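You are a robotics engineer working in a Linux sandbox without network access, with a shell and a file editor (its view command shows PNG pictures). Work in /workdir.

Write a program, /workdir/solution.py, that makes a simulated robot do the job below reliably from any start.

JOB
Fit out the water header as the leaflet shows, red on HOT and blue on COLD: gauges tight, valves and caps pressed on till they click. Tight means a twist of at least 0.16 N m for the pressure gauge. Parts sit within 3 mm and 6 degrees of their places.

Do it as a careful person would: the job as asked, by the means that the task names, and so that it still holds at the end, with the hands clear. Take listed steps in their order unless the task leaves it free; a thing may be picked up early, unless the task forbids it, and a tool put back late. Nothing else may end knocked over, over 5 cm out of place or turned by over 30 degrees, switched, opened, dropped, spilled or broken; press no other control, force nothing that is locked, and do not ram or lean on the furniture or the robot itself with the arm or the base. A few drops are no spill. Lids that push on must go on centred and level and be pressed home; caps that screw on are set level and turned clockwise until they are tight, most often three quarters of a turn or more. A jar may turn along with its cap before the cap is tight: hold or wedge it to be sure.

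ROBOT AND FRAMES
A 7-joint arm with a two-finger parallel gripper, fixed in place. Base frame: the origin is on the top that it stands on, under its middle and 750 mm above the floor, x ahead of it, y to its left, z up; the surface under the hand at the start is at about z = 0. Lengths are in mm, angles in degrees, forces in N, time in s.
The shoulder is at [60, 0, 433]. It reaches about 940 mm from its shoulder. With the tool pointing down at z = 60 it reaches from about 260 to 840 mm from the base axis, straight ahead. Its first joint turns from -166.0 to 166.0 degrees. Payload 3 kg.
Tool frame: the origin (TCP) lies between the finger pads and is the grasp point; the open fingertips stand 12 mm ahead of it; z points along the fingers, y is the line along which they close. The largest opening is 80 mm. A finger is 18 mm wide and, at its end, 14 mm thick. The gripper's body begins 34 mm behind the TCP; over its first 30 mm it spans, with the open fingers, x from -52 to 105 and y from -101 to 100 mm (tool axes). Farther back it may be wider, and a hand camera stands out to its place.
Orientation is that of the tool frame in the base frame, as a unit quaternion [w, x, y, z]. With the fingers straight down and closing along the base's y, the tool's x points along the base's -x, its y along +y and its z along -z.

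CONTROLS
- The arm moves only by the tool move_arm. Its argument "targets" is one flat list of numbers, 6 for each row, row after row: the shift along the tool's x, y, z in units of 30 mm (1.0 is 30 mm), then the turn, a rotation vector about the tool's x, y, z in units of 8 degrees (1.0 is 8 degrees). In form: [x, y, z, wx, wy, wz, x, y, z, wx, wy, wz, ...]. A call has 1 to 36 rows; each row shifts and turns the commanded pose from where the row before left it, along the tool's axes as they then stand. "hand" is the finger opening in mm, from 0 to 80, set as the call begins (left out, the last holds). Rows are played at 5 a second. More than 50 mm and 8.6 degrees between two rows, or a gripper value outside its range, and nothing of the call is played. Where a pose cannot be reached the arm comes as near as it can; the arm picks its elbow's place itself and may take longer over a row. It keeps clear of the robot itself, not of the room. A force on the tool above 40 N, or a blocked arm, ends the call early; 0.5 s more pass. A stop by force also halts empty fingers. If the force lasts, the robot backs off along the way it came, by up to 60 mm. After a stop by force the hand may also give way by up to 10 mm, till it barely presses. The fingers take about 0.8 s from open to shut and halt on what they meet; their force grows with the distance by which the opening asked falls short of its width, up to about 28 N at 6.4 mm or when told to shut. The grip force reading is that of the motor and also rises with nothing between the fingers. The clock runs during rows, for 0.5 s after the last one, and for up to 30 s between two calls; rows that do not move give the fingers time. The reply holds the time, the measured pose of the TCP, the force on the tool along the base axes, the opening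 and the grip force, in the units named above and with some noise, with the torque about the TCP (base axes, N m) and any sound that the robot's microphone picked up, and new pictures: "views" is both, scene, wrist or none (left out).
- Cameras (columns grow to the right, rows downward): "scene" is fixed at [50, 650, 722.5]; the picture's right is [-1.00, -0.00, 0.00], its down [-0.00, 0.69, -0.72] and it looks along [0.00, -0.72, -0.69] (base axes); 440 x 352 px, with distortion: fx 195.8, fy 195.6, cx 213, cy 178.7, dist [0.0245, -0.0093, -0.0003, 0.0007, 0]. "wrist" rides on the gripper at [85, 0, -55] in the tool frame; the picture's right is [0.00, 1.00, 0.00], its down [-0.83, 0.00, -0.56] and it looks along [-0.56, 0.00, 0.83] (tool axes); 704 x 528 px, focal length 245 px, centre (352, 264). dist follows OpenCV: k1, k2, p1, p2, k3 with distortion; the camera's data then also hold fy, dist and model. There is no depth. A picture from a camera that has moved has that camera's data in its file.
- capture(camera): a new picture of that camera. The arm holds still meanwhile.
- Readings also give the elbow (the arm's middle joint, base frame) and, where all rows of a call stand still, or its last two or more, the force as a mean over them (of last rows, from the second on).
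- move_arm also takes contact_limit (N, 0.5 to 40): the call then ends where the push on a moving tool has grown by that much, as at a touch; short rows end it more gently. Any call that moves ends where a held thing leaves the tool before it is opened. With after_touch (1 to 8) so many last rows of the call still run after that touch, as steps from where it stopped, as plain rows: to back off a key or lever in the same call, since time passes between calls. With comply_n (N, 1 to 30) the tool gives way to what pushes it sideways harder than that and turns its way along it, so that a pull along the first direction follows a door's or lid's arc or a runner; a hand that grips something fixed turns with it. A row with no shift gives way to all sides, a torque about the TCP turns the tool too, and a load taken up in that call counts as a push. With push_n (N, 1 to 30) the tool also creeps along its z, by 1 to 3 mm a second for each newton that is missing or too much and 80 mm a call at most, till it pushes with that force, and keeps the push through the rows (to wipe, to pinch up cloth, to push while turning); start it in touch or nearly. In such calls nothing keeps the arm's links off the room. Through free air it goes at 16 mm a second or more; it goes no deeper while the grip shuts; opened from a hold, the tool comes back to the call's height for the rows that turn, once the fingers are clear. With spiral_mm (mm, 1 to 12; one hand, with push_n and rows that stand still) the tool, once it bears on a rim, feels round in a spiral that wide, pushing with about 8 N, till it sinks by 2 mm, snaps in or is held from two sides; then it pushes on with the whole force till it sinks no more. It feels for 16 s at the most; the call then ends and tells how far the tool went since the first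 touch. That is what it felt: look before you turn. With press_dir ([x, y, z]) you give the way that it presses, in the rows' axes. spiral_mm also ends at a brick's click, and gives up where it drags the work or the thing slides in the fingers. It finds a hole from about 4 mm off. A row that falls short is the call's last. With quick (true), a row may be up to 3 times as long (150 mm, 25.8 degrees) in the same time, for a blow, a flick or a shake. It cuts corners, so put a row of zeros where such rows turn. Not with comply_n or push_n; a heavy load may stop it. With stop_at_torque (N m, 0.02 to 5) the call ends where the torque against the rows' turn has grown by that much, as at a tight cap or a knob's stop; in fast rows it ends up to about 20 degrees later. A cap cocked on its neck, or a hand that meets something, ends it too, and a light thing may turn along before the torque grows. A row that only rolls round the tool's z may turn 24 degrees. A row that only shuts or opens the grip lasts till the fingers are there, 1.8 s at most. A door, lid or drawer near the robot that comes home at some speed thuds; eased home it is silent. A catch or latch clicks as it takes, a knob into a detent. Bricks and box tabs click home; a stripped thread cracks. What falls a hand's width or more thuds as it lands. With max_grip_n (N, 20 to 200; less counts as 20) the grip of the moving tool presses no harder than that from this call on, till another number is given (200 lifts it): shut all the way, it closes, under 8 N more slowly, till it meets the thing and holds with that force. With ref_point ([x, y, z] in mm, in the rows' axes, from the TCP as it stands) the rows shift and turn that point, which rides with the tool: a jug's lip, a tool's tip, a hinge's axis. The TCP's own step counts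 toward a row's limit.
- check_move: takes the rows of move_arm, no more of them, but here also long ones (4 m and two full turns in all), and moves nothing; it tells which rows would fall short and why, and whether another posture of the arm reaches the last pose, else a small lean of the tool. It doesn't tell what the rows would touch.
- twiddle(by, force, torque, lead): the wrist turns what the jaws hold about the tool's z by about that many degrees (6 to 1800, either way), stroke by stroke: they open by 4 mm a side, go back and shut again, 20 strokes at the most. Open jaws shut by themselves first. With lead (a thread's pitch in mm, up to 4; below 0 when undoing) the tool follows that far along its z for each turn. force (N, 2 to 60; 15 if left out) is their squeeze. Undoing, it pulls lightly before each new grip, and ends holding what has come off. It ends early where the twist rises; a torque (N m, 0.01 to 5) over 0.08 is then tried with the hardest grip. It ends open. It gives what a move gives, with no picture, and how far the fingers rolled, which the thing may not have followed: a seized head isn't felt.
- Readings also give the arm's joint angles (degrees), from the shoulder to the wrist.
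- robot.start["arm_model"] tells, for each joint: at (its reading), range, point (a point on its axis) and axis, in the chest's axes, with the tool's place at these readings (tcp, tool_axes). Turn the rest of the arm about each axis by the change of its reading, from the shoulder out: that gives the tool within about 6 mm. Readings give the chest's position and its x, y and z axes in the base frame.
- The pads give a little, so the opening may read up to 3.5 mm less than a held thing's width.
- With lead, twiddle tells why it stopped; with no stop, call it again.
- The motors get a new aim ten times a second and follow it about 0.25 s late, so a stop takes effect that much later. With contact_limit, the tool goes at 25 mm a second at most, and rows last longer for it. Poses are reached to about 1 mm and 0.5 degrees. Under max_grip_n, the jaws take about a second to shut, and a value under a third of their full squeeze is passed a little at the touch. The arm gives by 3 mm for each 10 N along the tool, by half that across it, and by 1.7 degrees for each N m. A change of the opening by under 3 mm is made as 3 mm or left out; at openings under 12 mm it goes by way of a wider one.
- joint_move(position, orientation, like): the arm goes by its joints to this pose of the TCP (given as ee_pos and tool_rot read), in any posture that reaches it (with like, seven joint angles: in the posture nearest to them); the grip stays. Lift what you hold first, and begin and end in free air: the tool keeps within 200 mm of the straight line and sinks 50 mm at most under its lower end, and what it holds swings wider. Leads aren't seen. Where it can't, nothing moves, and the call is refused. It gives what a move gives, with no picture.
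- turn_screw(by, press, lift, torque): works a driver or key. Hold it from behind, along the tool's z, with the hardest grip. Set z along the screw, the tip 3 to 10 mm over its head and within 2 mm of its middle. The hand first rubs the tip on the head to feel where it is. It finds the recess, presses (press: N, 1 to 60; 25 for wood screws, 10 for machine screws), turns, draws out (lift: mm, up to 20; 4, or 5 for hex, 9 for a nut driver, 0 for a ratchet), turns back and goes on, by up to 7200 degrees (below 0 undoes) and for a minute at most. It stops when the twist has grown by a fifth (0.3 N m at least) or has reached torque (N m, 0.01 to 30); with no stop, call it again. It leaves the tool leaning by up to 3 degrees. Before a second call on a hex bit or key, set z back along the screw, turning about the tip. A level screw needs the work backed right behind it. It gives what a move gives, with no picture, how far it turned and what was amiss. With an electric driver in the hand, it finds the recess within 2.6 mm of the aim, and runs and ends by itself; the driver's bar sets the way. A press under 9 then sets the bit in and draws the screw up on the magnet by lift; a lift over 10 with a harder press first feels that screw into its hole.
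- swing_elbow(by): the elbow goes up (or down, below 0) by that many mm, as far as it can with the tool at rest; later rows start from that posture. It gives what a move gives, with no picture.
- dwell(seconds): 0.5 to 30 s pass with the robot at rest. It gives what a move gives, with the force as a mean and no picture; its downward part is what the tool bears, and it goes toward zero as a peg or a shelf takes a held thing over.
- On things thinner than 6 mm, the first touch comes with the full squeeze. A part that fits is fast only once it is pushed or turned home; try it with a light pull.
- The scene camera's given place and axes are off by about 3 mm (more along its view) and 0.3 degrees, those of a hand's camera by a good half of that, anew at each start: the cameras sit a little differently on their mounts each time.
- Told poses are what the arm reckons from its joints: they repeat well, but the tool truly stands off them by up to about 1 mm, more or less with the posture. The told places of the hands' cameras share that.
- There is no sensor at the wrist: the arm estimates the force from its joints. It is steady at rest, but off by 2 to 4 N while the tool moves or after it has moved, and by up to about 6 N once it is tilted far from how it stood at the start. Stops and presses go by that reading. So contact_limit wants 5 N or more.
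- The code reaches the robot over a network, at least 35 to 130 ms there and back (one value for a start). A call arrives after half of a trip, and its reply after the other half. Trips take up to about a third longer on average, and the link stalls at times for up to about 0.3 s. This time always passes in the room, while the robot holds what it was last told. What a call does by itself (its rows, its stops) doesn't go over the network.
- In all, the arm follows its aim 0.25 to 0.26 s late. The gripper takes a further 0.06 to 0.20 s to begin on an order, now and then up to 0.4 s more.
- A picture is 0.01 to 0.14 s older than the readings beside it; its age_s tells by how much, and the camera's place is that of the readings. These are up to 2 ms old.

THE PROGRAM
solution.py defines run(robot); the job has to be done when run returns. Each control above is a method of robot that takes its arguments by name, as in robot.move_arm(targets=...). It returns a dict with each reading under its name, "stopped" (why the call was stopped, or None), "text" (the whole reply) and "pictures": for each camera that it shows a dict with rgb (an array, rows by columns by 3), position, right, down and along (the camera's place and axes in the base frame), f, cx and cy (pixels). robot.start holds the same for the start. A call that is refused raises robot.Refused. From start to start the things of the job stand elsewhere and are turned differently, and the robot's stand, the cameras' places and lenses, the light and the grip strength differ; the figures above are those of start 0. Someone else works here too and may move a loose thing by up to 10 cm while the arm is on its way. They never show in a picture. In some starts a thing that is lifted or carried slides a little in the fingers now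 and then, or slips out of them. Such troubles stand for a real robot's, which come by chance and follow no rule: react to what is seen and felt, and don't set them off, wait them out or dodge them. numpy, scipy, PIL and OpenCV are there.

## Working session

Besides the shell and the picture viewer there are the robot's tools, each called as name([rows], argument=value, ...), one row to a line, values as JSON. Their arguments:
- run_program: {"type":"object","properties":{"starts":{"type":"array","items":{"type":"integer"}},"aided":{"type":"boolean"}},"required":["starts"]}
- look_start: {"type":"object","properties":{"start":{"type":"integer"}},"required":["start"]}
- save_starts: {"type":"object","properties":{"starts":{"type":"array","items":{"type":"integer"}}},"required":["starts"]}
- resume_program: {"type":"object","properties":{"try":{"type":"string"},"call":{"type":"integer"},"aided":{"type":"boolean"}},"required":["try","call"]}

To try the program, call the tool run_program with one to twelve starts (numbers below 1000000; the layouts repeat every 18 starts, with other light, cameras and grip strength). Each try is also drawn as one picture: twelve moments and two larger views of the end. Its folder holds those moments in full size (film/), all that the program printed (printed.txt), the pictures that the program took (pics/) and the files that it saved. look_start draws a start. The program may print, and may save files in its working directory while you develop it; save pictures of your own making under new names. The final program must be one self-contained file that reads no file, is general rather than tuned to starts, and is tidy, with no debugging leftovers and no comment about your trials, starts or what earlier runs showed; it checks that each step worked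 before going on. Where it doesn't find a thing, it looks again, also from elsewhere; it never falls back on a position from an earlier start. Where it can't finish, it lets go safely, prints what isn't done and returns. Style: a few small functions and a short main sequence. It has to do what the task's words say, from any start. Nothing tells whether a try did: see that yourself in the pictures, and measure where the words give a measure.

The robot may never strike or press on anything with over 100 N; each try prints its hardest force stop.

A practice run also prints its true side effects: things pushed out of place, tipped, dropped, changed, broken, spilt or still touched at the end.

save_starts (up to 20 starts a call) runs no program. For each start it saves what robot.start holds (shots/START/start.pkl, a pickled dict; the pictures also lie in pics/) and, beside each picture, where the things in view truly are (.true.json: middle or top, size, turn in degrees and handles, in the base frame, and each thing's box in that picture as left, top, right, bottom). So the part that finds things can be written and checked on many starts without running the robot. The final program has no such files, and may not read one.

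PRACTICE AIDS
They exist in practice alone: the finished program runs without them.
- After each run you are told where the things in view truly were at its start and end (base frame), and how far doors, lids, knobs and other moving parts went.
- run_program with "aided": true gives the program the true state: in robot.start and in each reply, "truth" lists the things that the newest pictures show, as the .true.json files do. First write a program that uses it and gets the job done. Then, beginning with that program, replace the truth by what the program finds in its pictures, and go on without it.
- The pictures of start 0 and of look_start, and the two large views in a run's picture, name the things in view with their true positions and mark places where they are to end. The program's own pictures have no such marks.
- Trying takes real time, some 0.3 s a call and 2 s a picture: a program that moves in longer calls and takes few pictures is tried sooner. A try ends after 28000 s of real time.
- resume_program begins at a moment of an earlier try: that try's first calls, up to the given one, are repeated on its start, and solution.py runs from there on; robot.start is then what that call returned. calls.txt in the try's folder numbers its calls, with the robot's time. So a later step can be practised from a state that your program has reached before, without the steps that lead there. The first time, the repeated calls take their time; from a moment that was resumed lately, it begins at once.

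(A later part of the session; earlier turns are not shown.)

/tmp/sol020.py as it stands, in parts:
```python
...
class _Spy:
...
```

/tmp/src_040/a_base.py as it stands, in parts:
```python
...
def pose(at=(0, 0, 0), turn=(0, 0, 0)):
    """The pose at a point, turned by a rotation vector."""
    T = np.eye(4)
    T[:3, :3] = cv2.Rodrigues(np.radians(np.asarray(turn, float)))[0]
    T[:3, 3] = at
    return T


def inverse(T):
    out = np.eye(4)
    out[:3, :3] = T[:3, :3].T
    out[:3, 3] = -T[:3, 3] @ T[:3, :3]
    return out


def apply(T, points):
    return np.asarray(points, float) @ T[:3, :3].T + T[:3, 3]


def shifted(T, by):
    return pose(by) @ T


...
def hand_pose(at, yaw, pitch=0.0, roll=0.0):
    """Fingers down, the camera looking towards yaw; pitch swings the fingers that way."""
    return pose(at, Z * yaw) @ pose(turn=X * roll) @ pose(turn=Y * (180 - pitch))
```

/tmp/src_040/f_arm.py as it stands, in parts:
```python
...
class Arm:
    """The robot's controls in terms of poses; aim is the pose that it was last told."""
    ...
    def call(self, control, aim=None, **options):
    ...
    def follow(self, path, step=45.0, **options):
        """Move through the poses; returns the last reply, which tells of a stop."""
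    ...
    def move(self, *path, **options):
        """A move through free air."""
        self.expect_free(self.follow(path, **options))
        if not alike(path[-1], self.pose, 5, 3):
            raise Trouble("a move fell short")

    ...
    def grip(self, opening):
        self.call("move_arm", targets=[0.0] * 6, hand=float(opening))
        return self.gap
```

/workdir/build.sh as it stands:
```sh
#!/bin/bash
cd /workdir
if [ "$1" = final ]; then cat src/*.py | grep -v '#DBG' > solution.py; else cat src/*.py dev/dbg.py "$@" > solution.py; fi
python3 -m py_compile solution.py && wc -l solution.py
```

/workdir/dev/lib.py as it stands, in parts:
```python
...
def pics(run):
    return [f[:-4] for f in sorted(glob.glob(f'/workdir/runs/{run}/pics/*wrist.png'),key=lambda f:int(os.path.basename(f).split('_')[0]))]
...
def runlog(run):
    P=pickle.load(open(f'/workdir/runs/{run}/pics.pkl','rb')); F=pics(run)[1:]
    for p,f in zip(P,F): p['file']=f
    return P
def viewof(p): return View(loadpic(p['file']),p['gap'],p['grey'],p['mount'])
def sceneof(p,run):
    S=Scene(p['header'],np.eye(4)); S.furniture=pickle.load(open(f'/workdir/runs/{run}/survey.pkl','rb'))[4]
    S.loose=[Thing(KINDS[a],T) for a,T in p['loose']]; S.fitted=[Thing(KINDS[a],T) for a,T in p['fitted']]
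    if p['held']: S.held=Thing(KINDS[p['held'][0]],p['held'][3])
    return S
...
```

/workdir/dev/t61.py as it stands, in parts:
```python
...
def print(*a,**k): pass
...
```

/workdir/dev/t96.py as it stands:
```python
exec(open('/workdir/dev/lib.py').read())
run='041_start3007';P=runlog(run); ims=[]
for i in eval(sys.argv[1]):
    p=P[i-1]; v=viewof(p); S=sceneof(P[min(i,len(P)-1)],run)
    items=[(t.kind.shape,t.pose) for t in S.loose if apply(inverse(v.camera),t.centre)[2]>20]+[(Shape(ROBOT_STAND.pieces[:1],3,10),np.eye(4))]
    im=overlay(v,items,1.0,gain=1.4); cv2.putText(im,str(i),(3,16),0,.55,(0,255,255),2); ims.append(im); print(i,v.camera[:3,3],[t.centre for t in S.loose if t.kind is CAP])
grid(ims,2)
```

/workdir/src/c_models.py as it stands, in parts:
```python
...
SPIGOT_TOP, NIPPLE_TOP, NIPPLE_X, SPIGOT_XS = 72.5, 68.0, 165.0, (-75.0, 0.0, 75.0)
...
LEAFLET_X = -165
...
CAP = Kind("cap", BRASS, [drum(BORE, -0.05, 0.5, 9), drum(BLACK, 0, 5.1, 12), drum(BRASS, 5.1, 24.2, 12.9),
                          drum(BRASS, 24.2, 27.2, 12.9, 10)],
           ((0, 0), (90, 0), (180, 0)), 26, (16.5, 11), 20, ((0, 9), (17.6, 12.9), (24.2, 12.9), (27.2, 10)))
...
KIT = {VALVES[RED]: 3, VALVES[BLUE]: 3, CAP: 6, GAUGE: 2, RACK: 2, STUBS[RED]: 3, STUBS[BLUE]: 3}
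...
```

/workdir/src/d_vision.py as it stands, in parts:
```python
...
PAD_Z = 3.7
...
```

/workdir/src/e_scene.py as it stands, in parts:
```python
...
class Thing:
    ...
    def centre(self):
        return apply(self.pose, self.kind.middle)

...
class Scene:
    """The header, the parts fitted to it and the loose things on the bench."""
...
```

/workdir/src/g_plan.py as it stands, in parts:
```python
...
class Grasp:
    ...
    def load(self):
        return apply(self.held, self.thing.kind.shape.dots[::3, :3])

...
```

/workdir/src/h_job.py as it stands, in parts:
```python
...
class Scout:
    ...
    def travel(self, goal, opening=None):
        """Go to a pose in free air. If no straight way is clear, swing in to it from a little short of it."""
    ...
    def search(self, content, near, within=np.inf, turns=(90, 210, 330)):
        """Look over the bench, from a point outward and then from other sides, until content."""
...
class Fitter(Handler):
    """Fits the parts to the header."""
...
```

View /workdir/view/a.png

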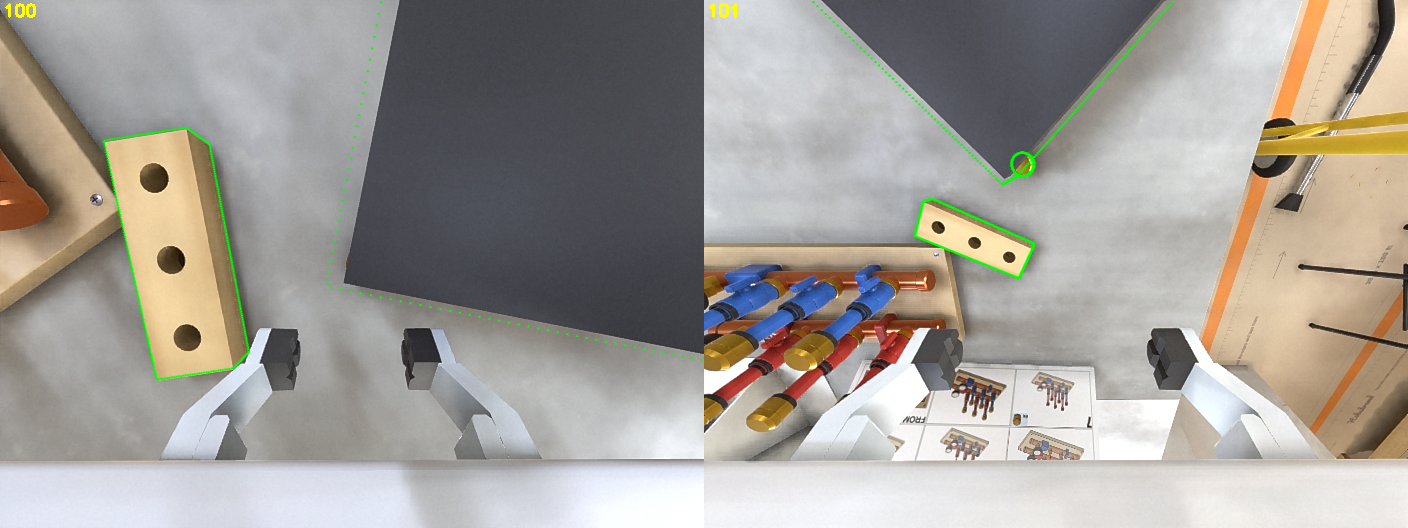

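```bash
cd /workdir; export OMP_NUM_THREADS=1; sed -n '855,871p;904,912p;941,952p' runs/041_start3007/log.txt | cut -c1-125; python3 - <<'E'
exec(open('/workdir/dev/lib.py').read())
run='041_start3007';P=runlog(run)
for i in range(90,102):
    S=sceneof(P[i],run); print(i,[t.centre.round(1).tolist()+[round(t.tilt)] for t in S.loose if t.kind is CAP])
E
python3 dev/t96.py '(92,96)'
```

```text
take cap on COLD outlet 1 [-315.42 -115.22   13.62] 0 [ 16.  42. -15.   0.   0.  18.   0.] 2.8 True
 #665 move_arm {} t 1193.9 p [ 74.9  42.6 229.4] F [1.9, 0.9, -1.6] gap 44.1 j [ 17  12   0 138   0  30 -28]  
 #666 joint_move {} t 1196.3 p [-315.7 -114.   205.1] F [0.4, 0.2, -1.0] gap 44.1 j [ 58  -3  15 161  14  36  19]  
 #667 move_arm {} t 1197.7 p [-315.4 -115.1   85.3] F [1.1, 1.0, 0.6] gap 44.1 j [ 59  24  12 156   8  14  20]  
 #668 picture 91
   closer 1.42 1.46
 #669 move_arm {} t 1199.5 p [-315.4 -114.8   69.6] F [1.2, 0.3, -1.0] gap 44.1 j [ 59  28  12 155   8  11  20]  
 #670 move_arm {'contact_limit': 8} t 1202.5 p [-315.1 -114.4   20.1] F [0.2, -0.3, -0.6] gap 44.1 j [ 61  38  10 150   7   5
 #671 move_arm {'hand': 0.0} t 1203.5 p [-315.1 -114.4   20.2] F [0.1, -0.4, -0.6] gap 25.1 j [ 61  38  10 150   7   5  20]  
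 #672 move_arm {} t 1204.9 p [-315.9 -114.6   49.8] F [1.5, 1.0, -0.8] gap 0.0 j [ 60  32  11 153   7   9  20] stopped in row
The cap on COLD outlet 1: the part slipped out of the fingers.
 #673 move_arm {} t 1205.9 p [-315.3 -114.3   89.4] F [0.5, -0.2, -1.4] gap 0.0 j [ 58  23  13 156   8  14  21]  
 #674 move_arm {} t 1207.0 p [-315.2 -114.6  104.5] F [1.3, -0.6, -1.8] gap 0.0 j [ 58  20  14 158   8  17  20]  
 #675 move_arm {'hand': 80.0} t 1208.6 p [-315.3 -114.4  104.4] F [0.9, -1.3, -1.9] gap 80.2 j [ 58  20  14 158   8  17  20] 
 #676 joint_move {} t 1210.5 p [-315.4 -114.9  270.2] F [2.6, 1.5, -1.0] gap 80.2 j [ 71 -17   2 163   7  43  22]  
 #677 move_arm {} t 1211.5 p [-315.6 -114.7  270. ] F [2.7, 1.3, -1.2] gap 80.2 j [ 71 -17   2 163   7  43  22]  
 #678 picture 92
take cap on COLD outlet 2 [-315.08 -118.54   13.65] 0 [ 16.  27. -15.   0.   0.  18.   0.] 2.8 True
 #703 joint_move {} t 1253.4 p [-315.2 -117.6  204.9] F [1.6, 0.5, -0.9] gap 44.1 j [ 67  -4   5 163  20  33  28]  
 #704 move_arm {} t 1254.8 p [-314.8 -118.2   85. ] F [2.1, 0.5, -0.9] gap 44.1 j [ 67  24   9 156  35  13  13]  
 #705 picture 96
   closer 0.0 0.0
MOVED cap [145.46 309.44  13.65]
take cap on COLD outlet 2 [-166.14   58.55   13.61] 0 [ 16. 321.   0.   0.   0.  18.   0.] 6.4 True
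 #706 move_arm {} t 1258.9 p [-314.7 -117.9  104.8] F [0.4, 1.4, -0.5] gap 44.1 j [ 68  19   7 158  33  16  15]  
 #707 joint_move {} t 1260.6 p [-257.3  -20.8  103.3] F [1.6, 0.0, -1.2] gap 44.1 j [ 57  23   4 150  17  13  50]  
take cap on COLD outlet 3 [-276.22 -167.5    13.66] 0 [ 16. 101. -30.   0.   0.  18.   0.] 11.4 True
 #729 move_arm {} t 1293.6 p [ -1.8 -42.5 229.5] F [1.9, -0.3, -2.3] gap 43.7 j [ 29  -3  -8 159  -1  24 -22]  
 #730 joint_move {} t 1295.9 p [-278.1 -166.9  204.8] F [0.6, 0.4, -0.1] gap 43.7 j [ 79  -4  -1 162 -15  50 -10]  
 #731 move_arm {} t 1297.3 p [-277.6 -166.4   85. ] F [0.4, 0.9, -1.8] gap 43.7 j [ 78  23  -2 157 -24  30  -2]  
 #732 picture 100
   closer 0.05 0.11
MOVED cap [138.37 247.33  13.66]
 #733 joint_move {} t 1299.3 p [-277.8 -167.   130. ] F [1.2, 0.2, -1.5] gap 43.7 j [ 77  13   0 160 -20  37  -5]  
 #734 move_arm {'hand': 80.0} t 1300.5 p [-277.6 -166.8  130. ] F [1.4, 0.1, -1.3] gap 79.8 j [ 76  13   0 160 -20  37  -5]  
 #735 joint_move {} t 1302.3 p [-294.7 -131.9  270.3] F [0.7, 0.7, -0.9] gap 79.8 j [ 70 -22   1 167   7  44  20]  
 #736 move_arm {} t 1303.3 p [-294.7 -131.8  270.1] F [0.9, 0.7, -1.0] gap 79.8 j [ 70 -22   1 167   7  44  20]  
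 #737 picture 101
90 [[349.9, -114.4, 13.6, 0], [376.0, 329.5, 13.6, 0], [147.6, 312.0, 13.6, 0]]
91 [[349.9, -114.4, 13.6, 0], [376.0, 329.5, 13.6, 0]]
92 [[349.9, -114.4, 13.6, 0], [376.0, 329.5, 13.6, 0], [145.5, 309.4, 13.6, 0]]
93 [[376.0, 329.5, 13.6, 0], [145.5, 309.4, 13.6, 0]]
94 [[376.0, 329.5, 13.6, 0], [145.5, 309.4, 13.6, 0]]
95 [[376.0, 329.5, 13.6, 0], [145.5, 309.4, 13.6, 0]]
96 [[376.0, 329.5, 13.6, 0], [138.4, 247.3, 13.7, 0]]
97 [[138.4, 247.3, 13.7, 0]]
98 [[138.4, 247.3, 13.7, 0]]
99 [[138.4, 247.3, 13.7, 0]]
100 []
101 [[134.3, 215.8, 13.6, 0]]
92 [ 95.3  261.93 340.1 ] [array([ 349.88, -114.36,   13.62]), array([375.98, 329.53,  13.61]), array([145.46, 309.44,  13.65])]
96 [ 85.63 280.02 161.46] [array([375.98, 329.53,  13.61]), array([138.37, 247.33,  13.66])]
```

View /workdir/runs/041_start3007/film.png

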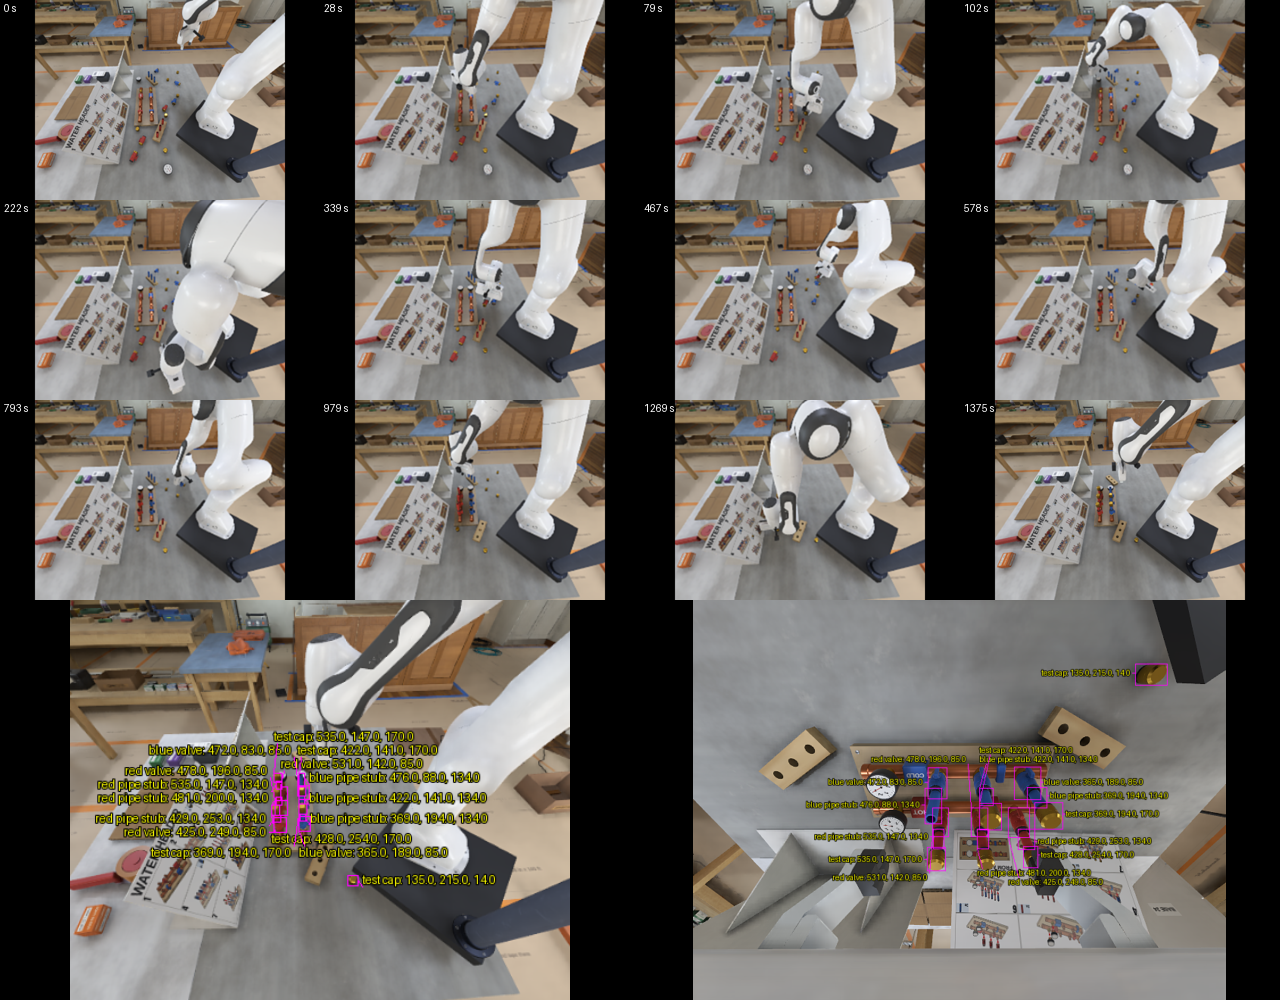

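```bash
cd /workdir; export OMP_NUM_THREADS=1; cat > dev/t97.py <<'E'
exec(open('/workdir/dev/lib.py').read())
import re
for run in sys.argv[1:]:
    P=runlog(run); L=open(f'/workdir/runs/{run}/log.txt').read().splitlines(); t=0; T={}; ev={}
    k=0
    for l in L:
        if m:=re.search(r' t ([0-9.]+) p',l): t=float(m[1])
        if 'picture' in l and l.startswith(' #'): k=int(l.split()[-1]); T[k]=t
        if l.startswith(('The cap','MOVED cap','clear cap')): ev.setdefault(k,[]).append(f'{l[:9]}@{t:.0f}')
    print('==',run); prev=None
    for i in range(12,len(P)):
        cur=[Thing(CAP,M) for a,M in P[i]['loose'] or [] if a=='cap']
        if prev is not None:
            new=[c for c in cur if min([np.linalg.norm(c.centre-o.centre) for o in prev]+[99])>2.5]
            old=[c for c in prev if min([np.linalg.norm(c.centre-o.centre) for o in cur]+[99])>2.5]
            if new or i in ev or (old and not P[i]['held']): print('  pic',i,'t',T[i],'-',[c.centre[:2].round().tolist() for c in old],'+',[c.centre[:2].round().tolist()+[round(c.tilt)] for c in new],ev.get(i,''))
        prev=cur
E
python3 dev/t97.py 041_start3016 041_start3010 040_start3011 040_start3014 041_start3027 040_start3015 | cut -c1-150
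```

```text
== 041_start3016
  pic 13 t 72.9 - [[288.0, -3.0]] + [[225.0, -1.0, 0]] ['MOVED cap@73', 'clear cap@73']
  pic 15 t 91.4 - [] + [[75.0, 445.0, 0]] ['clear cap@97']
  pic 16 t 106.9 - [[225.0, -1.0]] + [[214.0, -1.0, 0]] ['MOVED cap@107', 'clear cap@107']
  pic 18 t 123.6 - [] + [[254.0, 285.0, 0]] 
== 041_start3010
  pic 97 t 1233.3 - [[515.0, -323.0]] + [] ['The cap o@1242']
  pic 98 t 1246.2 - [] + [[520.0, -234.0, 0]] 
  pic 99 t 1256.0 - [] + [] ['MOVED cap@1256']
  pic 104 t 1312.2 - [] + [[390.0, -170.0, 0]] 
  pic 110 t 1381.4 - [] + [[504.0, -225.0, 0]] 
  pic 115 t 1445.0 - [] + [[546.0, -240.0, 0]] 
  pic 120 t 1505.3 - [] + [[532.0, -254.0, 0]] 
== 040_start3011
  pic 14 t 88.9 - [] + [[552.0, -346.0, 0]] ['clear cap@95']
  pic 16 t 114.3 - [] + [[466.0, -148.0, 0]] ['clear cap@120']
  pic 18 t 146.4 - [] + [[466.0, -458.0, 0]] 
  pic 107 t 1353.8 - [[-53.0, 264.0]] + [] ['The cap o@1375']
  pic 108 t 1381.6 - [] + [[533.0, -216.0, 180]] 
  pic 110 t 1401.3 - [] + [[495.0, -233.0, 90]] 
  pic 111 t 1414.5 - [[495.0, -233.0]] + [[496.0, -228.0, 90]] ['MOVED cap@1414']
  pic 112 t 1418.1 - [[496.0, -228.0]] + [] ['The cap o@1431']
  pic 113 t 1437.0 - [] + [[542.0, -150.0, 0]] 
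  pic 114 t 1443.5 - [] + [] ['MOVED cap@1444']
  pic 116 t 1463.3 - [] + [[481.0, -219.0, 0]] 
== 040_start3014
  pic 16 t 109.4 - [] + [[217.0, 445.0, 0]] ['clear cap@114']
  pic 18 t 138.5 - [] + [[95.0, 366.0, 0]] ['clear cap@144']
  pic 20 t 170.3 - [] + [[75.0, -353.0, 0]] 
  pic 89 t 1187.4 - [[217.0, 445.0]] + [[221.0, 450.0, 0]] ['MOVED cap@1187']
  pic 106 t 1385.2 - [] + [[276.0, -355.0, 0]] 
== 041_start3027
  pic 99 t 1246.5 - [[-75.0, 394.0]] + [] ['The cap o@1266']
  pic 100 t 1272.2 - [] + [[-308.0, 521.0, 0]] 
== 040_start3015
  pic 121 t 1497.0 - [[478.0, 218.0]] + [] ['The cap o@1507']
  pic 122 t 1515.8 - [] + [[478.0, 157.0, 0]] 
  pic 133 t 1644.8 - [] + [[216.0, -435.0, 0]] 
```

```bash
cd /workdir; export OMP_NUM_THREADS=1; cat > dev/t98.py <<'E'
exec(open('/workdir/dev/lib.py').read())
import re
for d in sorted(sum((glob.glob(f'/workdir/runs/{a}_*') for a in sys.argv[1:]),[])):
    run=d.split('/')[-1]; P=runlog(run); p=P[-1]; H=p['header']; L=open(d+'/log.txt').read()
    caps=[apply(inverse(H),T[:3,3]) for a,T in p['fitted'] if a=='cap']; nom=[(x,y) for y in (42,-42) for x in SPIGOT_XS]
    seen=[np.array(m.split(),float) for m in re.findall(r'seen cap .*?\[(.*?)\]',L)]
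    v=viewof(p); out=[]
    for c,n,s in zip(caps,nom,seen):
        out.append(f'({c[0]-n[0]:4.1f},{c[1]-n[1]:4.1f})>({c[0]-n[0]+s[0]:4.1f},{c[1]-n[1]+s[1]:4.1f})')
    print(run[9:],' '.join(out))
E
python3 dev/t98.py 040 041; grep -A14 -n "take red stub on HOT outlet 3" runs/041_start3016/log.txt | head -0; awk '/take red stub on HOT outlet 1/,/seen red stub/' runs/041_start3016/log.txt | tail -22 | cut -c1-135
```

```text
3008 (-1.0, 1.2)>(-1.2, 0.7) (-0.7, 1.1)>(-0.9, 0.2) (-1.0, 0.7)>(-1.3, 0.5) (-0.8, 0.9)>(-1.3, 0.2) (-0.7, 1.4)>(-1.5, 0.9) (-0.6, 0.8)>(-0.6, 0.9)
3011 ( 1.0, 1.2)>( 0.9, 1.0) ( 0.6, 1.7)>( 0.4, 0.9) ( 0.4, 2.0)>( 0.5, 1.6) (-0.1, 2.0)>( 0.2, 1.0) ( 0.5, 1.0)>( 0.9, 0.6) ( 0.7, 1.8)>( 1.1, 1.5)
3012 (-0.1, 0.8)>(-0.0, 0.1) ( 0.2,-0.0)>( 0.4,-0.2) ( 0.2, 0.5)>(-0.0, 0.0) ( 0.0,-0.1)>(-0.1,-0.7) (-0.6, 0.6)>(-0.7, 0.1) (-0.1, 0.7)>(-0.4, 0.3)
3014 ( 0.2, 1.7)>(-0.4, 1.1) ( 0.4, 2.0)>( 0.2, 1.9) ( 0.5, 1.6)>( 0.2, 1.5) (-0.2, 0.1)>(-0.4,-0.0) (-0.2, 1.8)>(-0.3, 1.9) (-0.5, 3.6)>(-0.4, 3.1)
3015 ( 1.4, 0.7)>( 1.4, 0.4) ( 0.4, 1.6)>( 0.4, 1.4) ( 0.7, 0.2)>( 0.9, 0.4) ( 0.4, 2.2)>( 0.5, 2.1) ( 0.4, 1.8)>( 0.7, 1.4) ( 0.2, 2.0)>( 0.7, 1.8)
3018 ( 0.8, 0.3)>( 1.0, 0.0) ( 1.2, 0.8)>( 1.0, 0.3) ( 0.7, 0.8)>( 0.5, 0.3) ( 0.7, 0.5)>( 0.6,-0.1) ( 0.6, 0.7)>( 0.8, 0.0) ( 1.0, 0.9)>( 1.2, 0.5)
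3022 (-0.4, 1.3)>(-1.4, 1.0) (-1.5, 0.9)>(-1.8, 0.6) (-1.4, 0.5)>(-1.5, 0.4) (-1.3, 0.7)>(-1.3,-0.1) (-0.2, 0.5)>(-0.4, 0.6) (-0.4, 0.7)>(-0.9, 0.1)
3006 ( 0.3, 1.0)>( 0.2, 0.4) ( 0.3, 0.8)>( 0.2, 0.0) ( 0.6, 1.0)>( 0.5, 0.7) ( 0.3, 0.4)>( 0.4, 0.2) ( 0.2, 0.5)>( 0.2,-0.1) ( 0.1, 0.8)>( 0.3, 0.3)
3007 (-0.7, 1.1)>(-1.1, 0.6) (-1.5, 1.7)>(-1.4, 0.7) (-0.4, 1.7)>(-0.6, 0.8) (-0.9, 0.8)>(-1.2, 0.1) (-1.3, 0.2)>(-0.7, 0.1)
3010 ( 0.7, 2.5)>( 0.7, 1.8) ( 0.6, 1.6)>( 0.9, 1.7) ( 0.3, 4.4)>( 0.8, 4.2) ( 0.7, 2.6)>( 1.1, 2.2) ( 0.3, 2.7)>( 0.6, 1.8) ( 0.9, 1.9)>( 1.1, 1.6)
3013 ( 0.4, 1.2)>( 0.8, 1.1) ( 1.0, 1.5)>( 1.2, 1.3) ( 0.7, 2.6)>( 1.0, 1.7) ( 0.4, 0.5)>( 0.2, 0.2) ( 1.4, 1.3)>( 1.1, 0.6) ( 1.0, 2.0)>( 1.2, 1.5)
3016 (-0.4, 4.6)>( 0.1, 4.0) ( 0.2, 1.9)>( 0.5, 1.8) ( 0.8, 2.1)>( 0.8, 2.0) ( 0.4, 2.0)>( 0.7, 2.1) ( 0.6, 1.8)>( 0.6, 1.9) (-0.8, 1.8)>(-0.9, 1.9)
3017 ( 0.6, 0.5)>( 0.4, 0.1) ( 0.4, 0.5)>( 0.3, 0.2) ( 0.7, 0.7)>( 0.6, 0.5) (-0.3, 0.0)>(-0.3,-0.2) ( 0.5, 0.6)>( 0.2, 0.4) ( 1.1, 0.9)>( 1.2, 0.6)
3019 (-0.7, 0.2)>(-0.3,-0.1) (-0.0, 1.0)>(-0.2, 0.4) (-0.3,-0.3)>(-0.3,-0.2) (-0.7,-0.2)>(-0.8,-0.1) (-0.3, 0.6)>(-0.3, 0.1) (-0.4, 0.1)>(-0.3,-0.0)
3020 (-0.1, 0.5)>(-0.2, 0.3) ( 0.2, 1.5)>(-0.1, 0.9) ( 0.7, 1.2)>( 0.3, 0.5) (-0.3, 0.4)>(-0.4, 0.2) ( 0.2, 0.9)>(-0.3, 0.4) (-0.2, 0.5)>(-0.1, 0.2)
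3021 ( 0.1, 1.0)>(-0.0, 0.5) (-0.1, 0.9)>(-0.1, 0.7) (-0.9, 1.1)>(-0.7, 0.7) (-0.2, 0.9)>(-0.2, 0.6) ( 0.5, 1.0)>( 0.7, 0.6) (-0.1, 1.9)>(-0.5, 1.4)
3027 ( 0.9, 0.7)>( 0.6, 0.4) ( 0.8, 0.9)>( 0.9, 0.6) ( 0.7, 1.0)>( 0.6, 0.6) ( 0.6, 0.5)>( 0.3, 0.4) ( 1.1, 0.9)>( 1.0, 0.7) ( 1.6, 1.1)>( 1.5, 0.5)
 #511 move_arm {'hand': 0.0} t 949.4 p [-230.2  -19.8   79. ] F [-0.8, 0.3, 1.7] gap 14.9 j [  42   34    0  135    0   11 -146]  
 #512 move_arm {} t 951.0 p [-230.2  -19.7  108.9] F [-0.1, -0.2, 0.1] gap 14.9 j [  42   29    0  136   -1   14 -146]  
 #513 move_arm {} t 952.5 p [-229.8  -20.   173.1] F [0.6, 0.6, -0.6] gap 14.9 j [  43   19    0  139    0   22 -147]  
 #514 joint_move {} t 954.6 p [-179.7    8.1  189.1] F [0.1, 1.3, -0.5] gap 14.9 j [ 34  15   2 142  -1  23 -90]  
 #515 joint_move {} t 956.7 p [-127.6   29.3  203.3] F [-1.2, 1.1, 0.8] gap 14.9 j [ 28  12   1 144  -1  24 -34]  
 #516 joint_move {} t 958.8 p [-74.9  42.3 217.7] F [0.9, 1.3, 0.3] gap 14.9 j [ 26   8  -3 146   0  24  22]  
 #517 move_arm {} t 959.8 p [-75.   42.  217.3] F [1.0, 1.3, 0.3] gap 14.9 j [ 26   8  -3 146   0  24  22]  
 #518 move_arm {} t 960.8 p [-75.1  42.1 202.8] F [-0.2, -0.8, 1.8] gap 14.9 j [ 26  10  -3 146   0  22  22]  
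 #519 picture 69
   held red stub [-0.39  0.02 -0.27] [-0.08 -1.   -0.33] 1.67 1.67
   site [ 0.   -0.36 -0.5 ]
 #520 move_arm {} t 962.1 p [-74.5  41.8 194.6] F [0.6, 0.1, 0.6] gap 14.9 j [ 22  12   0 146  -1  23  22]  
 #521 move_arm {'contact_limit': 7} t 965.6 p [-74.5  41.4 168.5] F [0.6, 0.0, 3.4] gap 14.9 j [ 22  16   0 145  -1  19  23]  
   foot 95.19296864656025 mouth 113.5 seat 94.5
 #522 move_arm {} t 966.8 p [-74.7  42.2 168.3] F [-1.7, -0.7, 11.9] gap 14.9 j [ 22  16   0 145  -1  19  23]  
   pressed 94.99180696887406  11.9
 #523 move_arm {} t 967.8 p [-74.7  42.  168.4] F [0.1, 0.0, 2.4] gap 14.9 j [ 22  16   0 145  -1  19  23]  
 #524 move_arm {'hand': 34.0} t 969.0 p [-74.7  42.  168.3] F [0.4, 0.0, 1.6] gap 34.0 j [ 22  16   0 145  -1  19  23]  
 #525 move_arm {} t 970.6 p [-74.7  41.6 213.5] F [-0.4, 0.1, -0.7] gap 34.0 j [ 22   9   1 146   0  26  22]  
 #526 picture 70
   on seat 0.88 0.71 0.76
   seen red stub on HOT outlet 1 [ 0.26 -0.16  3.24] [-1.05 -0.24 -1.8 ]
```

```bash
cd /workdir; cat dev/resume.py; tail -3 runs/041_start3016/calls.txt; cat > dev/exp_lean.py <<'E'

def run(robot):
    P=pickle.load(open('/workdir/runs/041_start3016/pics.pkl','rb'))[-1]; K={k.name:k for k in KIT}
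    f=Fitter.__new__(Fitter); f.arm=Arm(_Spy(robot)); _F[0]=f
    f.grasp,f.strays,f.failed,f.weighed,f.parked=None,[],[],[],[]; f.grey,f.mount=P['grey'],P['mount']
    H=P['header']; HINV[0]=inverse(H); f.scene=Scene(H,H@pose((LEAFLET_X,120,0))); arm=f.arm
    f.scene.fitted=[Thing(K[a],T) for a,T in P['fitted']]
    def show(tag,x,y):
        l=arm.call('capture',camera='wrist'); out=[]
        for t in l['truth']:
            h=apply(inverse(H),t['centre'])
            if np.hypot(h[0]-x,h[1]-y)<12: out.append((round(h[2]),(h[:2]-(x,y)).round(2).tolist(),t.get('tilt')))
        print(tag,sorted(out),'F',(np.array(l['wrist_force'])@H[:3,:3]).round(1),'tcp',(apply(inverse(H),l['ee_pos'])-(x,y,0)).round(1))
    for x,y,moves in ((-75,42,[(0,0),(0,-1.5),(0,-3),(2,0),(0,0)]),(0,-42,[(0,0),(0,3),(0,0)])):
        tool=H@hand_pose((x,y,155.5+16.5+PAD_Z),90)
        f.travel(shifted(tool,Z*45),44); show('before',x,y)
        for m in moves:
            arm.move(tool,step=10); arm.grip(0); show('  gripped',x,y)
            arm.follow([shifted(tool,H[:3,:3]@(m[0],m[1],0))]*2); show(f'  moved {m}',x,y)
            arm.grip(44); arm.move(shifted(tool,Z*45),step=15); arm.call('dwell',seconds=3); show('released',x,y)
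E
./build.sh dev/exp_lean.py
```

```text
import pickle
START=pickle.load(open('/workdir/shots/1/start.pkl','rb'))
_C=Chain
class Chain(_C):
    def __init__(s,start): _C.__init__(s,start if 'arm_model' in start else START)
783 1366.7 s joint_move
784 1369.8 s move_arm
785 1369.9 s capture
1906 solution.py
```

```bash
cd /workdir; ./build.sh dev/resume.py dev/exp_lean.py
```

```text
1911 solution.py
```

resume_program(try="041_start3016", call=785, aided=true)

```text
start 3016: the program crashed; ended at 1376 s after 5 calls; force stops 0; side effects: none; picture: runs/042_start3016/film.png
truly, at the start (base frame, mm): red pipe stub middle [427.0, 281.0, 45.0], turned -81.0 degrees; red pipe stub middle [420.0, 331.0, 45.0], turned -81.0 degrees; red pipe stub middle [412.0, 380.0, 45.0], turned -81.0 degrees; blue pipe stub middle [360.0, -189.0, 45.0], turned -95.0 degrees; blue pipe stub middle [355.0, -238.0, 45.0], turned -95.0 degrees; red valve middle [230.0, 412.0, 11.0], turned -12.0 degrees; test cap middle [367.0, 481.0, 14.0], turned 77.0 degrees; red valve middle [517.0, 511.0, 11.0], turned -92.0 degrees; test cap middle [284.0, 83.0, 14.0], turned -63.0 degrees; red valve middle [509.0, 288.0, 11.0], turned 79.0 degrees; test cap middle [259.0, 537.0, 14.0], turned 159.0 degrees; blue valve middle [105.0, -281.0, 11.0], turned 66.0 degrees; test cap middle [495.0, -183.0, 14.0], turned -88.0 degrees; blue valve middle [484.0, -380.0, 11.0], turned 80.0 degrees; test cap middle [287.0, -3.0, 14.0], turned 54.0 degrees; blue valve middle [436.0, -496.0, 11.0], turned 70.0 degrees
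truly, at the end (base frame, mm): red pipe stub middle [483.0, 24.0, 134.0], turned -180.0 degrees; red pipe stub middle [484.0, 175.0, 134.0], turned 90.0 degrees; red pipe stub middle [483.0, 100.0, 134.0], turned 91.0 degrees; blue pipe stub middle [400.0, 26.0, 134.0], turned -26.0 degrees; blue pipe stub middle [399.0, 100.0, 134.0], turned -136.0 degrees; blue pipe stub middle [399.0, 175.0, 134.0], turned -137.0 degrees; red valve middle [476.0, 100.0, 85.0], turned -90.0 degrees; test cap middle [400.0, 175.0, 170.0], turned 79.0 degrees; red valve middle [477.0, 175.0, 85.0], turned -90.0 degrees; test cap middle [485.0, 175.0, 170.0], turned -101.0 degrees; red valve middle [477.0, 25.0, 85.0], turned -90.0 degrees; test cap middle [484.0, 24.0, 170.0], turned 52.0 degrees; blue valve middle [393.0, 175.0, 85.0], turned -90.0 degrees; test cap middle [400.0, 100.0, 170.0], turned 178.0 degrees; blue valve middle [393.0, 100.0, 85.0], turned -91.0 degrees; test cap middle [400.0, 26.0, 170.0], turned -70.0 degrees
Traceback (most recent call last):
  File "solution.py", line 1907, in run
    f.travel(shifted(tool,Z*45),44); show('before',x,y)
                                     ~~~~^^^^^^^^^^^^^^
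  File "solution.py", line 1904, in show
    print(tag,sorted(out),'F',(np.array(l['wrist_force'])@H[:3,:3]).round(1),'tcp',(apply(inverse(H),l['ee_pos'])-(x,y,0)).round(1))
                                        ~^^^^^^^^^^^^^^^
KeyError: 'wrist_force'
```

```bash
cd /workdir; sed -i "s/l\['wrist_force'\]/arm.readings['wrist_force']/; s/l\['ee_pos'\]/arm.readings['ee_pos']/" dev/exp_lean.py; ./build.sh dev/resume.py dev/exp_lean.py
```

```text
1911 solution.py
```

resume_program(try="041_start3016", call=785, aided=true)

```text
start 3016: the program ran to its end; ended at 1467 s after 80 calls; force stops 0; side effects: none; picture: runs/043_start3016/film.png
truly, at the start (base frame, mm): red pipe stub middle [427.0, 281.0, 45.0], turned -81.0 degrees; red pipe stub middle [420.0, 331.0, 45.0], turned -81.0 degrees; red pipe stub middle [412.0, 380.0, 45.0], turned -81.0 degrees; blue pipe stub middle [360.0, -189.0, 45.0], turned -95.0 degrees; blue pipe stub middle [355.0, -238.0, 45.0], turned -95.0 degrees; red valve middle [230.0, 412.0, 11.0], turned -12.0 degrees; test cap middle [367.0, 481.0, 14.0], turned 77.0 degrees; red valve middle [517.0, 511.0, 11.0], turned -92.0 degrees; test cap middle [284.0, 83.0, 14.0], turned -63.0 degrees; red valve middle [509.0, 288.0, 11.0], turned 79.0 degrees; test cap middle [259.0, 537.0, 14.0], turned 159.0 degrees; blue valve middle [105.0, -281.0, 11.0], turned 66.0 degrees; test cap middle [495.0, -183.0, 14.0], turned -88.0 degrees; blue valve middle [484.0, -380.0, 11.0], turned 80.0 degrees; test cap middle [287.0, -3.0, 14.0], turned 54.0 degrees; blue valve middle [436.0, -496.0, 11.0], turned 70.0 degrees
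truly, at the end (base frame, mm): red pipe stub middle [483.0, 24.0, 134.0], turned -180.0 degrees; red pipe stub middle [481.0, 174.0, 134.0], turned 90.0 degrees; red pipe stub middle [483.0, 100.0, 134.0], turned 91.0 degrees; blue pipe stub middle [400.0, 26.0, 134.0], turned -26.0 degrees; blue pipe stub middle [399.0, 99.0, 134.0], turned -137.0 degrees; blue pipe stub middle [399.0, 175.0, 134.0], turned -137.0 degrees; red valve middle [476.0, 100.0, 85.0], turned -90.0 degrees; test cap middle [400.0, 175.0, 170.0], turned 79.0 degrees; red valve middle [476.0, 174.0, 85.0], turned -90.0 degrees; test cap middle [480.0, 173.0, 170.0], turned -101.0 degrees; red valve middle [477.0, 25.0, 85.0], turned -90.0 degrees; test cap middle [484.0, 24.0, 170.0], turned 52.0 degrees; blue valve middle [393.0, 175.0, 85.0], turned -90.0 degrees; test cap middle [400.0, 99.0, 170.0], turned 178.0 degrees; blue valve middle [393.0, 100.0, 85.0], turned -91.0 degrees; test cap middle [400.0, 26.0, 170.0], turned -70.0 degrees
before [(85, [0.03, -5.27], 2), (134, [0.03, 1.73], 2), (170, [0.03, 2.73], 2)] F [1.7 0.4 0.7] tcp [  0.2   0.4 220.6]
released [(85, [0.03, -5.27], 2), (134, [0.03, 1.73], 2), (170, [0.03, 2.73], 2)] F [-0.1 -0.5 -1.9] tcp [  0.   -0.2 220.9]
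released [(85, [0.03, -5.27], 1), (134, [0.03, 0.73], 1), (170, [0.03, 0.73], 1)] F [ 0.6  0.2 -2.3] tcp [  0.4  -0.1 220. ]
released [(85, [0.03, -6.27], 1), (134, [0.03, -2.27], 1), (170, [0.03, -2.27], 1)] F [-0.3 -0.  -1. ] tcp [  0.1  -0.5 220.4]
released [(85, [1.03, -6.27], 1), (134, [2.03, -1.27], 1), (170, [2.03, -2.27], 1)] F [-0.4 -0.4 -1.3] tcp [ -0.2   0.1 220.2]
released [(85, [1.03, -6.27], 1), (134, [1.03, -1.27], 1), (170, [2.03, -2.27], 1)] F [-0.5  0.4  0.1] tcp [  0.1  -0.1 219.8]
before [(85, [0.07, -5.23], 1), (134, [0.07, 0.77], 1), (170, [0.07, 1.77], 1)] F [-0.9  0.4  0.2] tcp [ -0.    0.2 220.5]
released [(85, [0.07, -5.23], 1), (134, [0.07, 0.77], 1), (170, [0.07, 1.77], 1)] F [-1.  -0.5 -1.1] tcp [ -0.2  -0.5 220.3]
released [(85, [0.07, -5.23], 1), (134, [0.07, 0.77], 1), (170, [0.07, 1.77], 1)] F [-0.6 -1.3 -0.9] tcp [ -0.1  -0.4 220.3]
released [(85, [0.07, -5.23], 1), (134, [1.07, 0.77], 1), (170, [1.07, 1.77], 1)] F [ 1.  -0.8 -1.7] tcp [  0.1  -0.5 219.8]
```

```bash
cd /workdir; grep -v "^ #" runs/043_start3016/log.txt | cut -c1-170
```

```text
before [(85, [0.03, -5.27], 2), (134, [0.03, 1.73], 2), (170, [0.03, 2.73], 2)] F [1.7 0.4 0.7] tcp [  0.2   0.4 220.6]
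  gripped [(85, [0.03, -5.27], 2), (134, [0.03, 1.73], 2), (170, [0.03, 2.73], 2)] F [-0.2 -0.6  0.4] tcp [ -0.3   0.  175.8]
  moved (0, 0) [(85, [0.03, -5.27], 2), (134, [0.03, 1.73], 2), (170, [0.03, 2.73], 2)] F [-0.1 -0.7  0.4] tcp [ -0.3  -0.1 175.8]
released [(85, [0.03, -5.27], 2), (134, [0.03, 1.73], 2), (170, [0.03, 2.73], 2)] F [-0.1 -0.5 -1.9] tcp [  0.   -0.2 220.9]
  gripped [(85, [0.03, -5.27], 2), (134, [0.03, 1.73], 2), (170, [0.03, 2.73], 2)] F [2.  0.5 0.3] tcp [  0.   -0.3 175.4]
  moved (0, -1.5) [(85, [0.03, -5.27], 1), (134, [0.03, 0.73], 2), (170, [0.03, 1.73], 2)] F [1.3 0.7 0.2] tcp [  0.   -1.2 175.5]
released [(85, [0.03, -5.27], 1), (134, [0.03, 0.73], 1), (170, [0.03, 0.73], 1)] F [ 0.6  0.2 -2.3] tcp [  0.4  -0.1 220. ]
  gripped [(85, [0.03, -5.27], 1), (134, [0.03, 0.73], 1), (170, [0.03, 0.73], 1)] F [ 0.  -0.4  1.2] tcp [  0.2  -0.3 175.3]
  moved (0, -3) [(85, [0.03, -6.27], 1), (134, [0.03, -1.27], 0), (170, [0.03, -1.27], 0)] F [-0.1  3.1  0. ] tcp [  0.3  -2.9 175.5]
released [(85, [0.03, -6.27], 1), (134, [0.03, -2.27], 1), (170, [0.03, -2.27], 1)] F [-0.3 -0.  -1. ] tcp [  0.1  -0.5 220.4]
  gripped [(85, [0.03, -6.27], 1), (134, [0.03, -2.27], 1), (170, [0.03, -2.27], 1)] F [-1.4 -0.4  1.5] tcp [  0.1   0.1 174.8]
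  moved (2, 0) [(85, [0.03, -6.27], 1), (134, [1.03, -1.27], 1), (170, [1.03, -2.27], 1)] F [-3.7  0.1  0.6] tcp [  1.7   0.1 174.9]
released [(85, [1.03, -6.27], 1), (134, [2.03, -1.27], 1), (170, [2.03, -2.27], 1)] F [-0.4 -0.4 -1.3] tcp [ -0.2   0.1 220.2]
  gripped [(85, [1.03, -6.27], 1), (134, [0.03, -1.27], 1), (170, [0.03, -2.27], 1)] F [-0.7 -0.1  0.9] tcp [  0.3   0.3 175. ]
  moved (0, 0) [(85, [1.03, -6.27], 1), (134, [0.03, -1.27], 1), (170, [0.03, -2.27], 1)] F [-0.6  0.2  0.7] tcp [  0.3   0.2 175. ]
released [(85, [1.03, -6.27], 1), (134, [1.03, -1.27], 1), (170, [2.03, -2.27], 1)] F [-0.5  0.4  0.1] tcp [  0.1  -0.1 219.8]
before [(85, [0.07, -5.23], 1), (134, [0.07, 0.77], 1), (170, [0.07, 1.77], 1)] F [-0.9  0.4  0.2] tcp [ -0.    0.2 220.5]
  gripped [(85, [0.07, -5.23], 1), (134, [0.07, 0.77], 1), (170, [-0.93, 1.77], 1)] F [ 0.6 -0.3  1.2] tcp [ -0.4   0.3 176. ]
  moved (0, 0) [(85, [0.07, -5.23], 1), (134, [0.07, 0.77], 1), (170, [-0.93, 1.77], 1)] F [ 0.4 -0.4  1.2] tcp [ -0.4   0.3 176. ]
released [(85, [0.07, -5.23], 1), (134, [0.07, 0.77], 1), (170, [0.07, 1.77], 1)] F [-1.  -0.5 -1.1] tcp [ -0.2  -0.5 220.3]
  gripped [(85, [0.07, -5.23], 1), (134, [0.07, 0.77], 1), (170, [0.07, 1.77], 1)] F [-1.  -1.5  1.2] tcp [ -0.2   0.1 175.8]
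  moved (0, 3) [(85, [0.07, -5.23], 1), (134, [0.07, 2.77], 3), (170, [0.07, 3.77], 3)] F [-0.9 -4.4  0.4] tcp [ -0.1   2.4 176. ]
released [(85, [0.07, -5.23], 1), (134, [0.07, 0.77], 1), (170, [0.07, 1.77], 1)] F [-0.6 -1.3 -0.9] tcp [ -0.1  -0.4 220.3]
  gripped [(85, [0.07, -5.23], 1), (134, [0.07, 0.77], 1), (170, [0.07, 1.77], 1)] F [-0.3 -0.3  1.8] tcp [ -0.   -0.1 175.9]
  moved (0, 0) [(85, [0.07, -5.23], 1), (134, [0.07, 0.77], 1), (170, [0.07, 1.77], 1)] F [-0.3 -0.3  1.8] tcp [ -0.   -0.1 175.9]
released [(85, [0.07, -5.23], 1), (134, [1.07, 0.77], 1), (170, [1.07, 1.77], 1)] F [ 1.  -0.8 -1.7] tcp [  0.1  -0.5 219.8]
```

```bash
cd /workdir; python3 - <<'E'
exec(open('/workdir/dev/lib.py').read())
D={'041_start3010':[(501,182,134),(609,77,134),(554,129,134),(442,123,134),(494,70,134),(548,16,134),(549,125,85),(549,17,170),(496,178,85),(610,78,170),(603,72,85),(555,130,170),(437,119,85),(495,70,170),(543,12,85),(501,182,170)],
'040_start3014':[(399,176,170),(484,100,170),(482,175,170),(400,100,170),(483,25,170),(477,100,85),(476,175,85),(476,25,85),(393,100,85),(393,25,85)]}
for run,pts in D.items():
    H=runlog(run)[-1]['header']; h=apply(inverse(H),pts); off=h-np.c_[np.round(h[:,0]/75)*75,np.sign(h[:,1])*42,0*h[:,0]]
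    for z in (85,134,170): print(run,z,[(f'{a[0]:.0f},{a[1]:.0f}',o[:2].round(1).tolist()) for a,o in zip(h-off,off) if o[2]==z])
E
```

```text
041_start3010 85 [('0,42', [-0.1, -6.6]), ('-75,42', [-0.1, -6.5]), ('75,42', [0.6, -5.9]), ('-75,-42', [-0.1, -5.9]), ('75,-42', [0.5, -6.8])]
041_start3010 134 [('-75,42', [0.7, -0.1]), ('75,42', [1.3, 1.8]), ('0,42', [0.6, -0.2]), ('-75,-42', [0.6, 0.4]), ('0,-42', [-0.2, -0.3]), ('75,-42', [1.2, -0.4])]
041_start3010 170 [('75,-42', [1.2, 1.0]), ('75,42', [1.3, 3.3]), ('0,42', [0.6, 1.2]), ('0,-42', [0.5, 0.4]), ('-75,42', [0.7, -0.1])]
040_start3014 85 [('0,42', [-0.1, -6.5]), ('-75,42', [-0.1, -7.6]), ('75,42', [-0.1, -7.3]), ('0,-42', [0.1, -6.5]), ('75,-42', [0.1, -6.3])]
040_start3014 134 []
040_start3014 170 [('-75,-42', [-0.9, -0.6]), ('0,42', [-0.1, 0.5]), ('-75,42', [-0.1, -1.6]), ('0,-42', [0.1, 0.5]), ('75,42', [-0.1, -0.3])]
```

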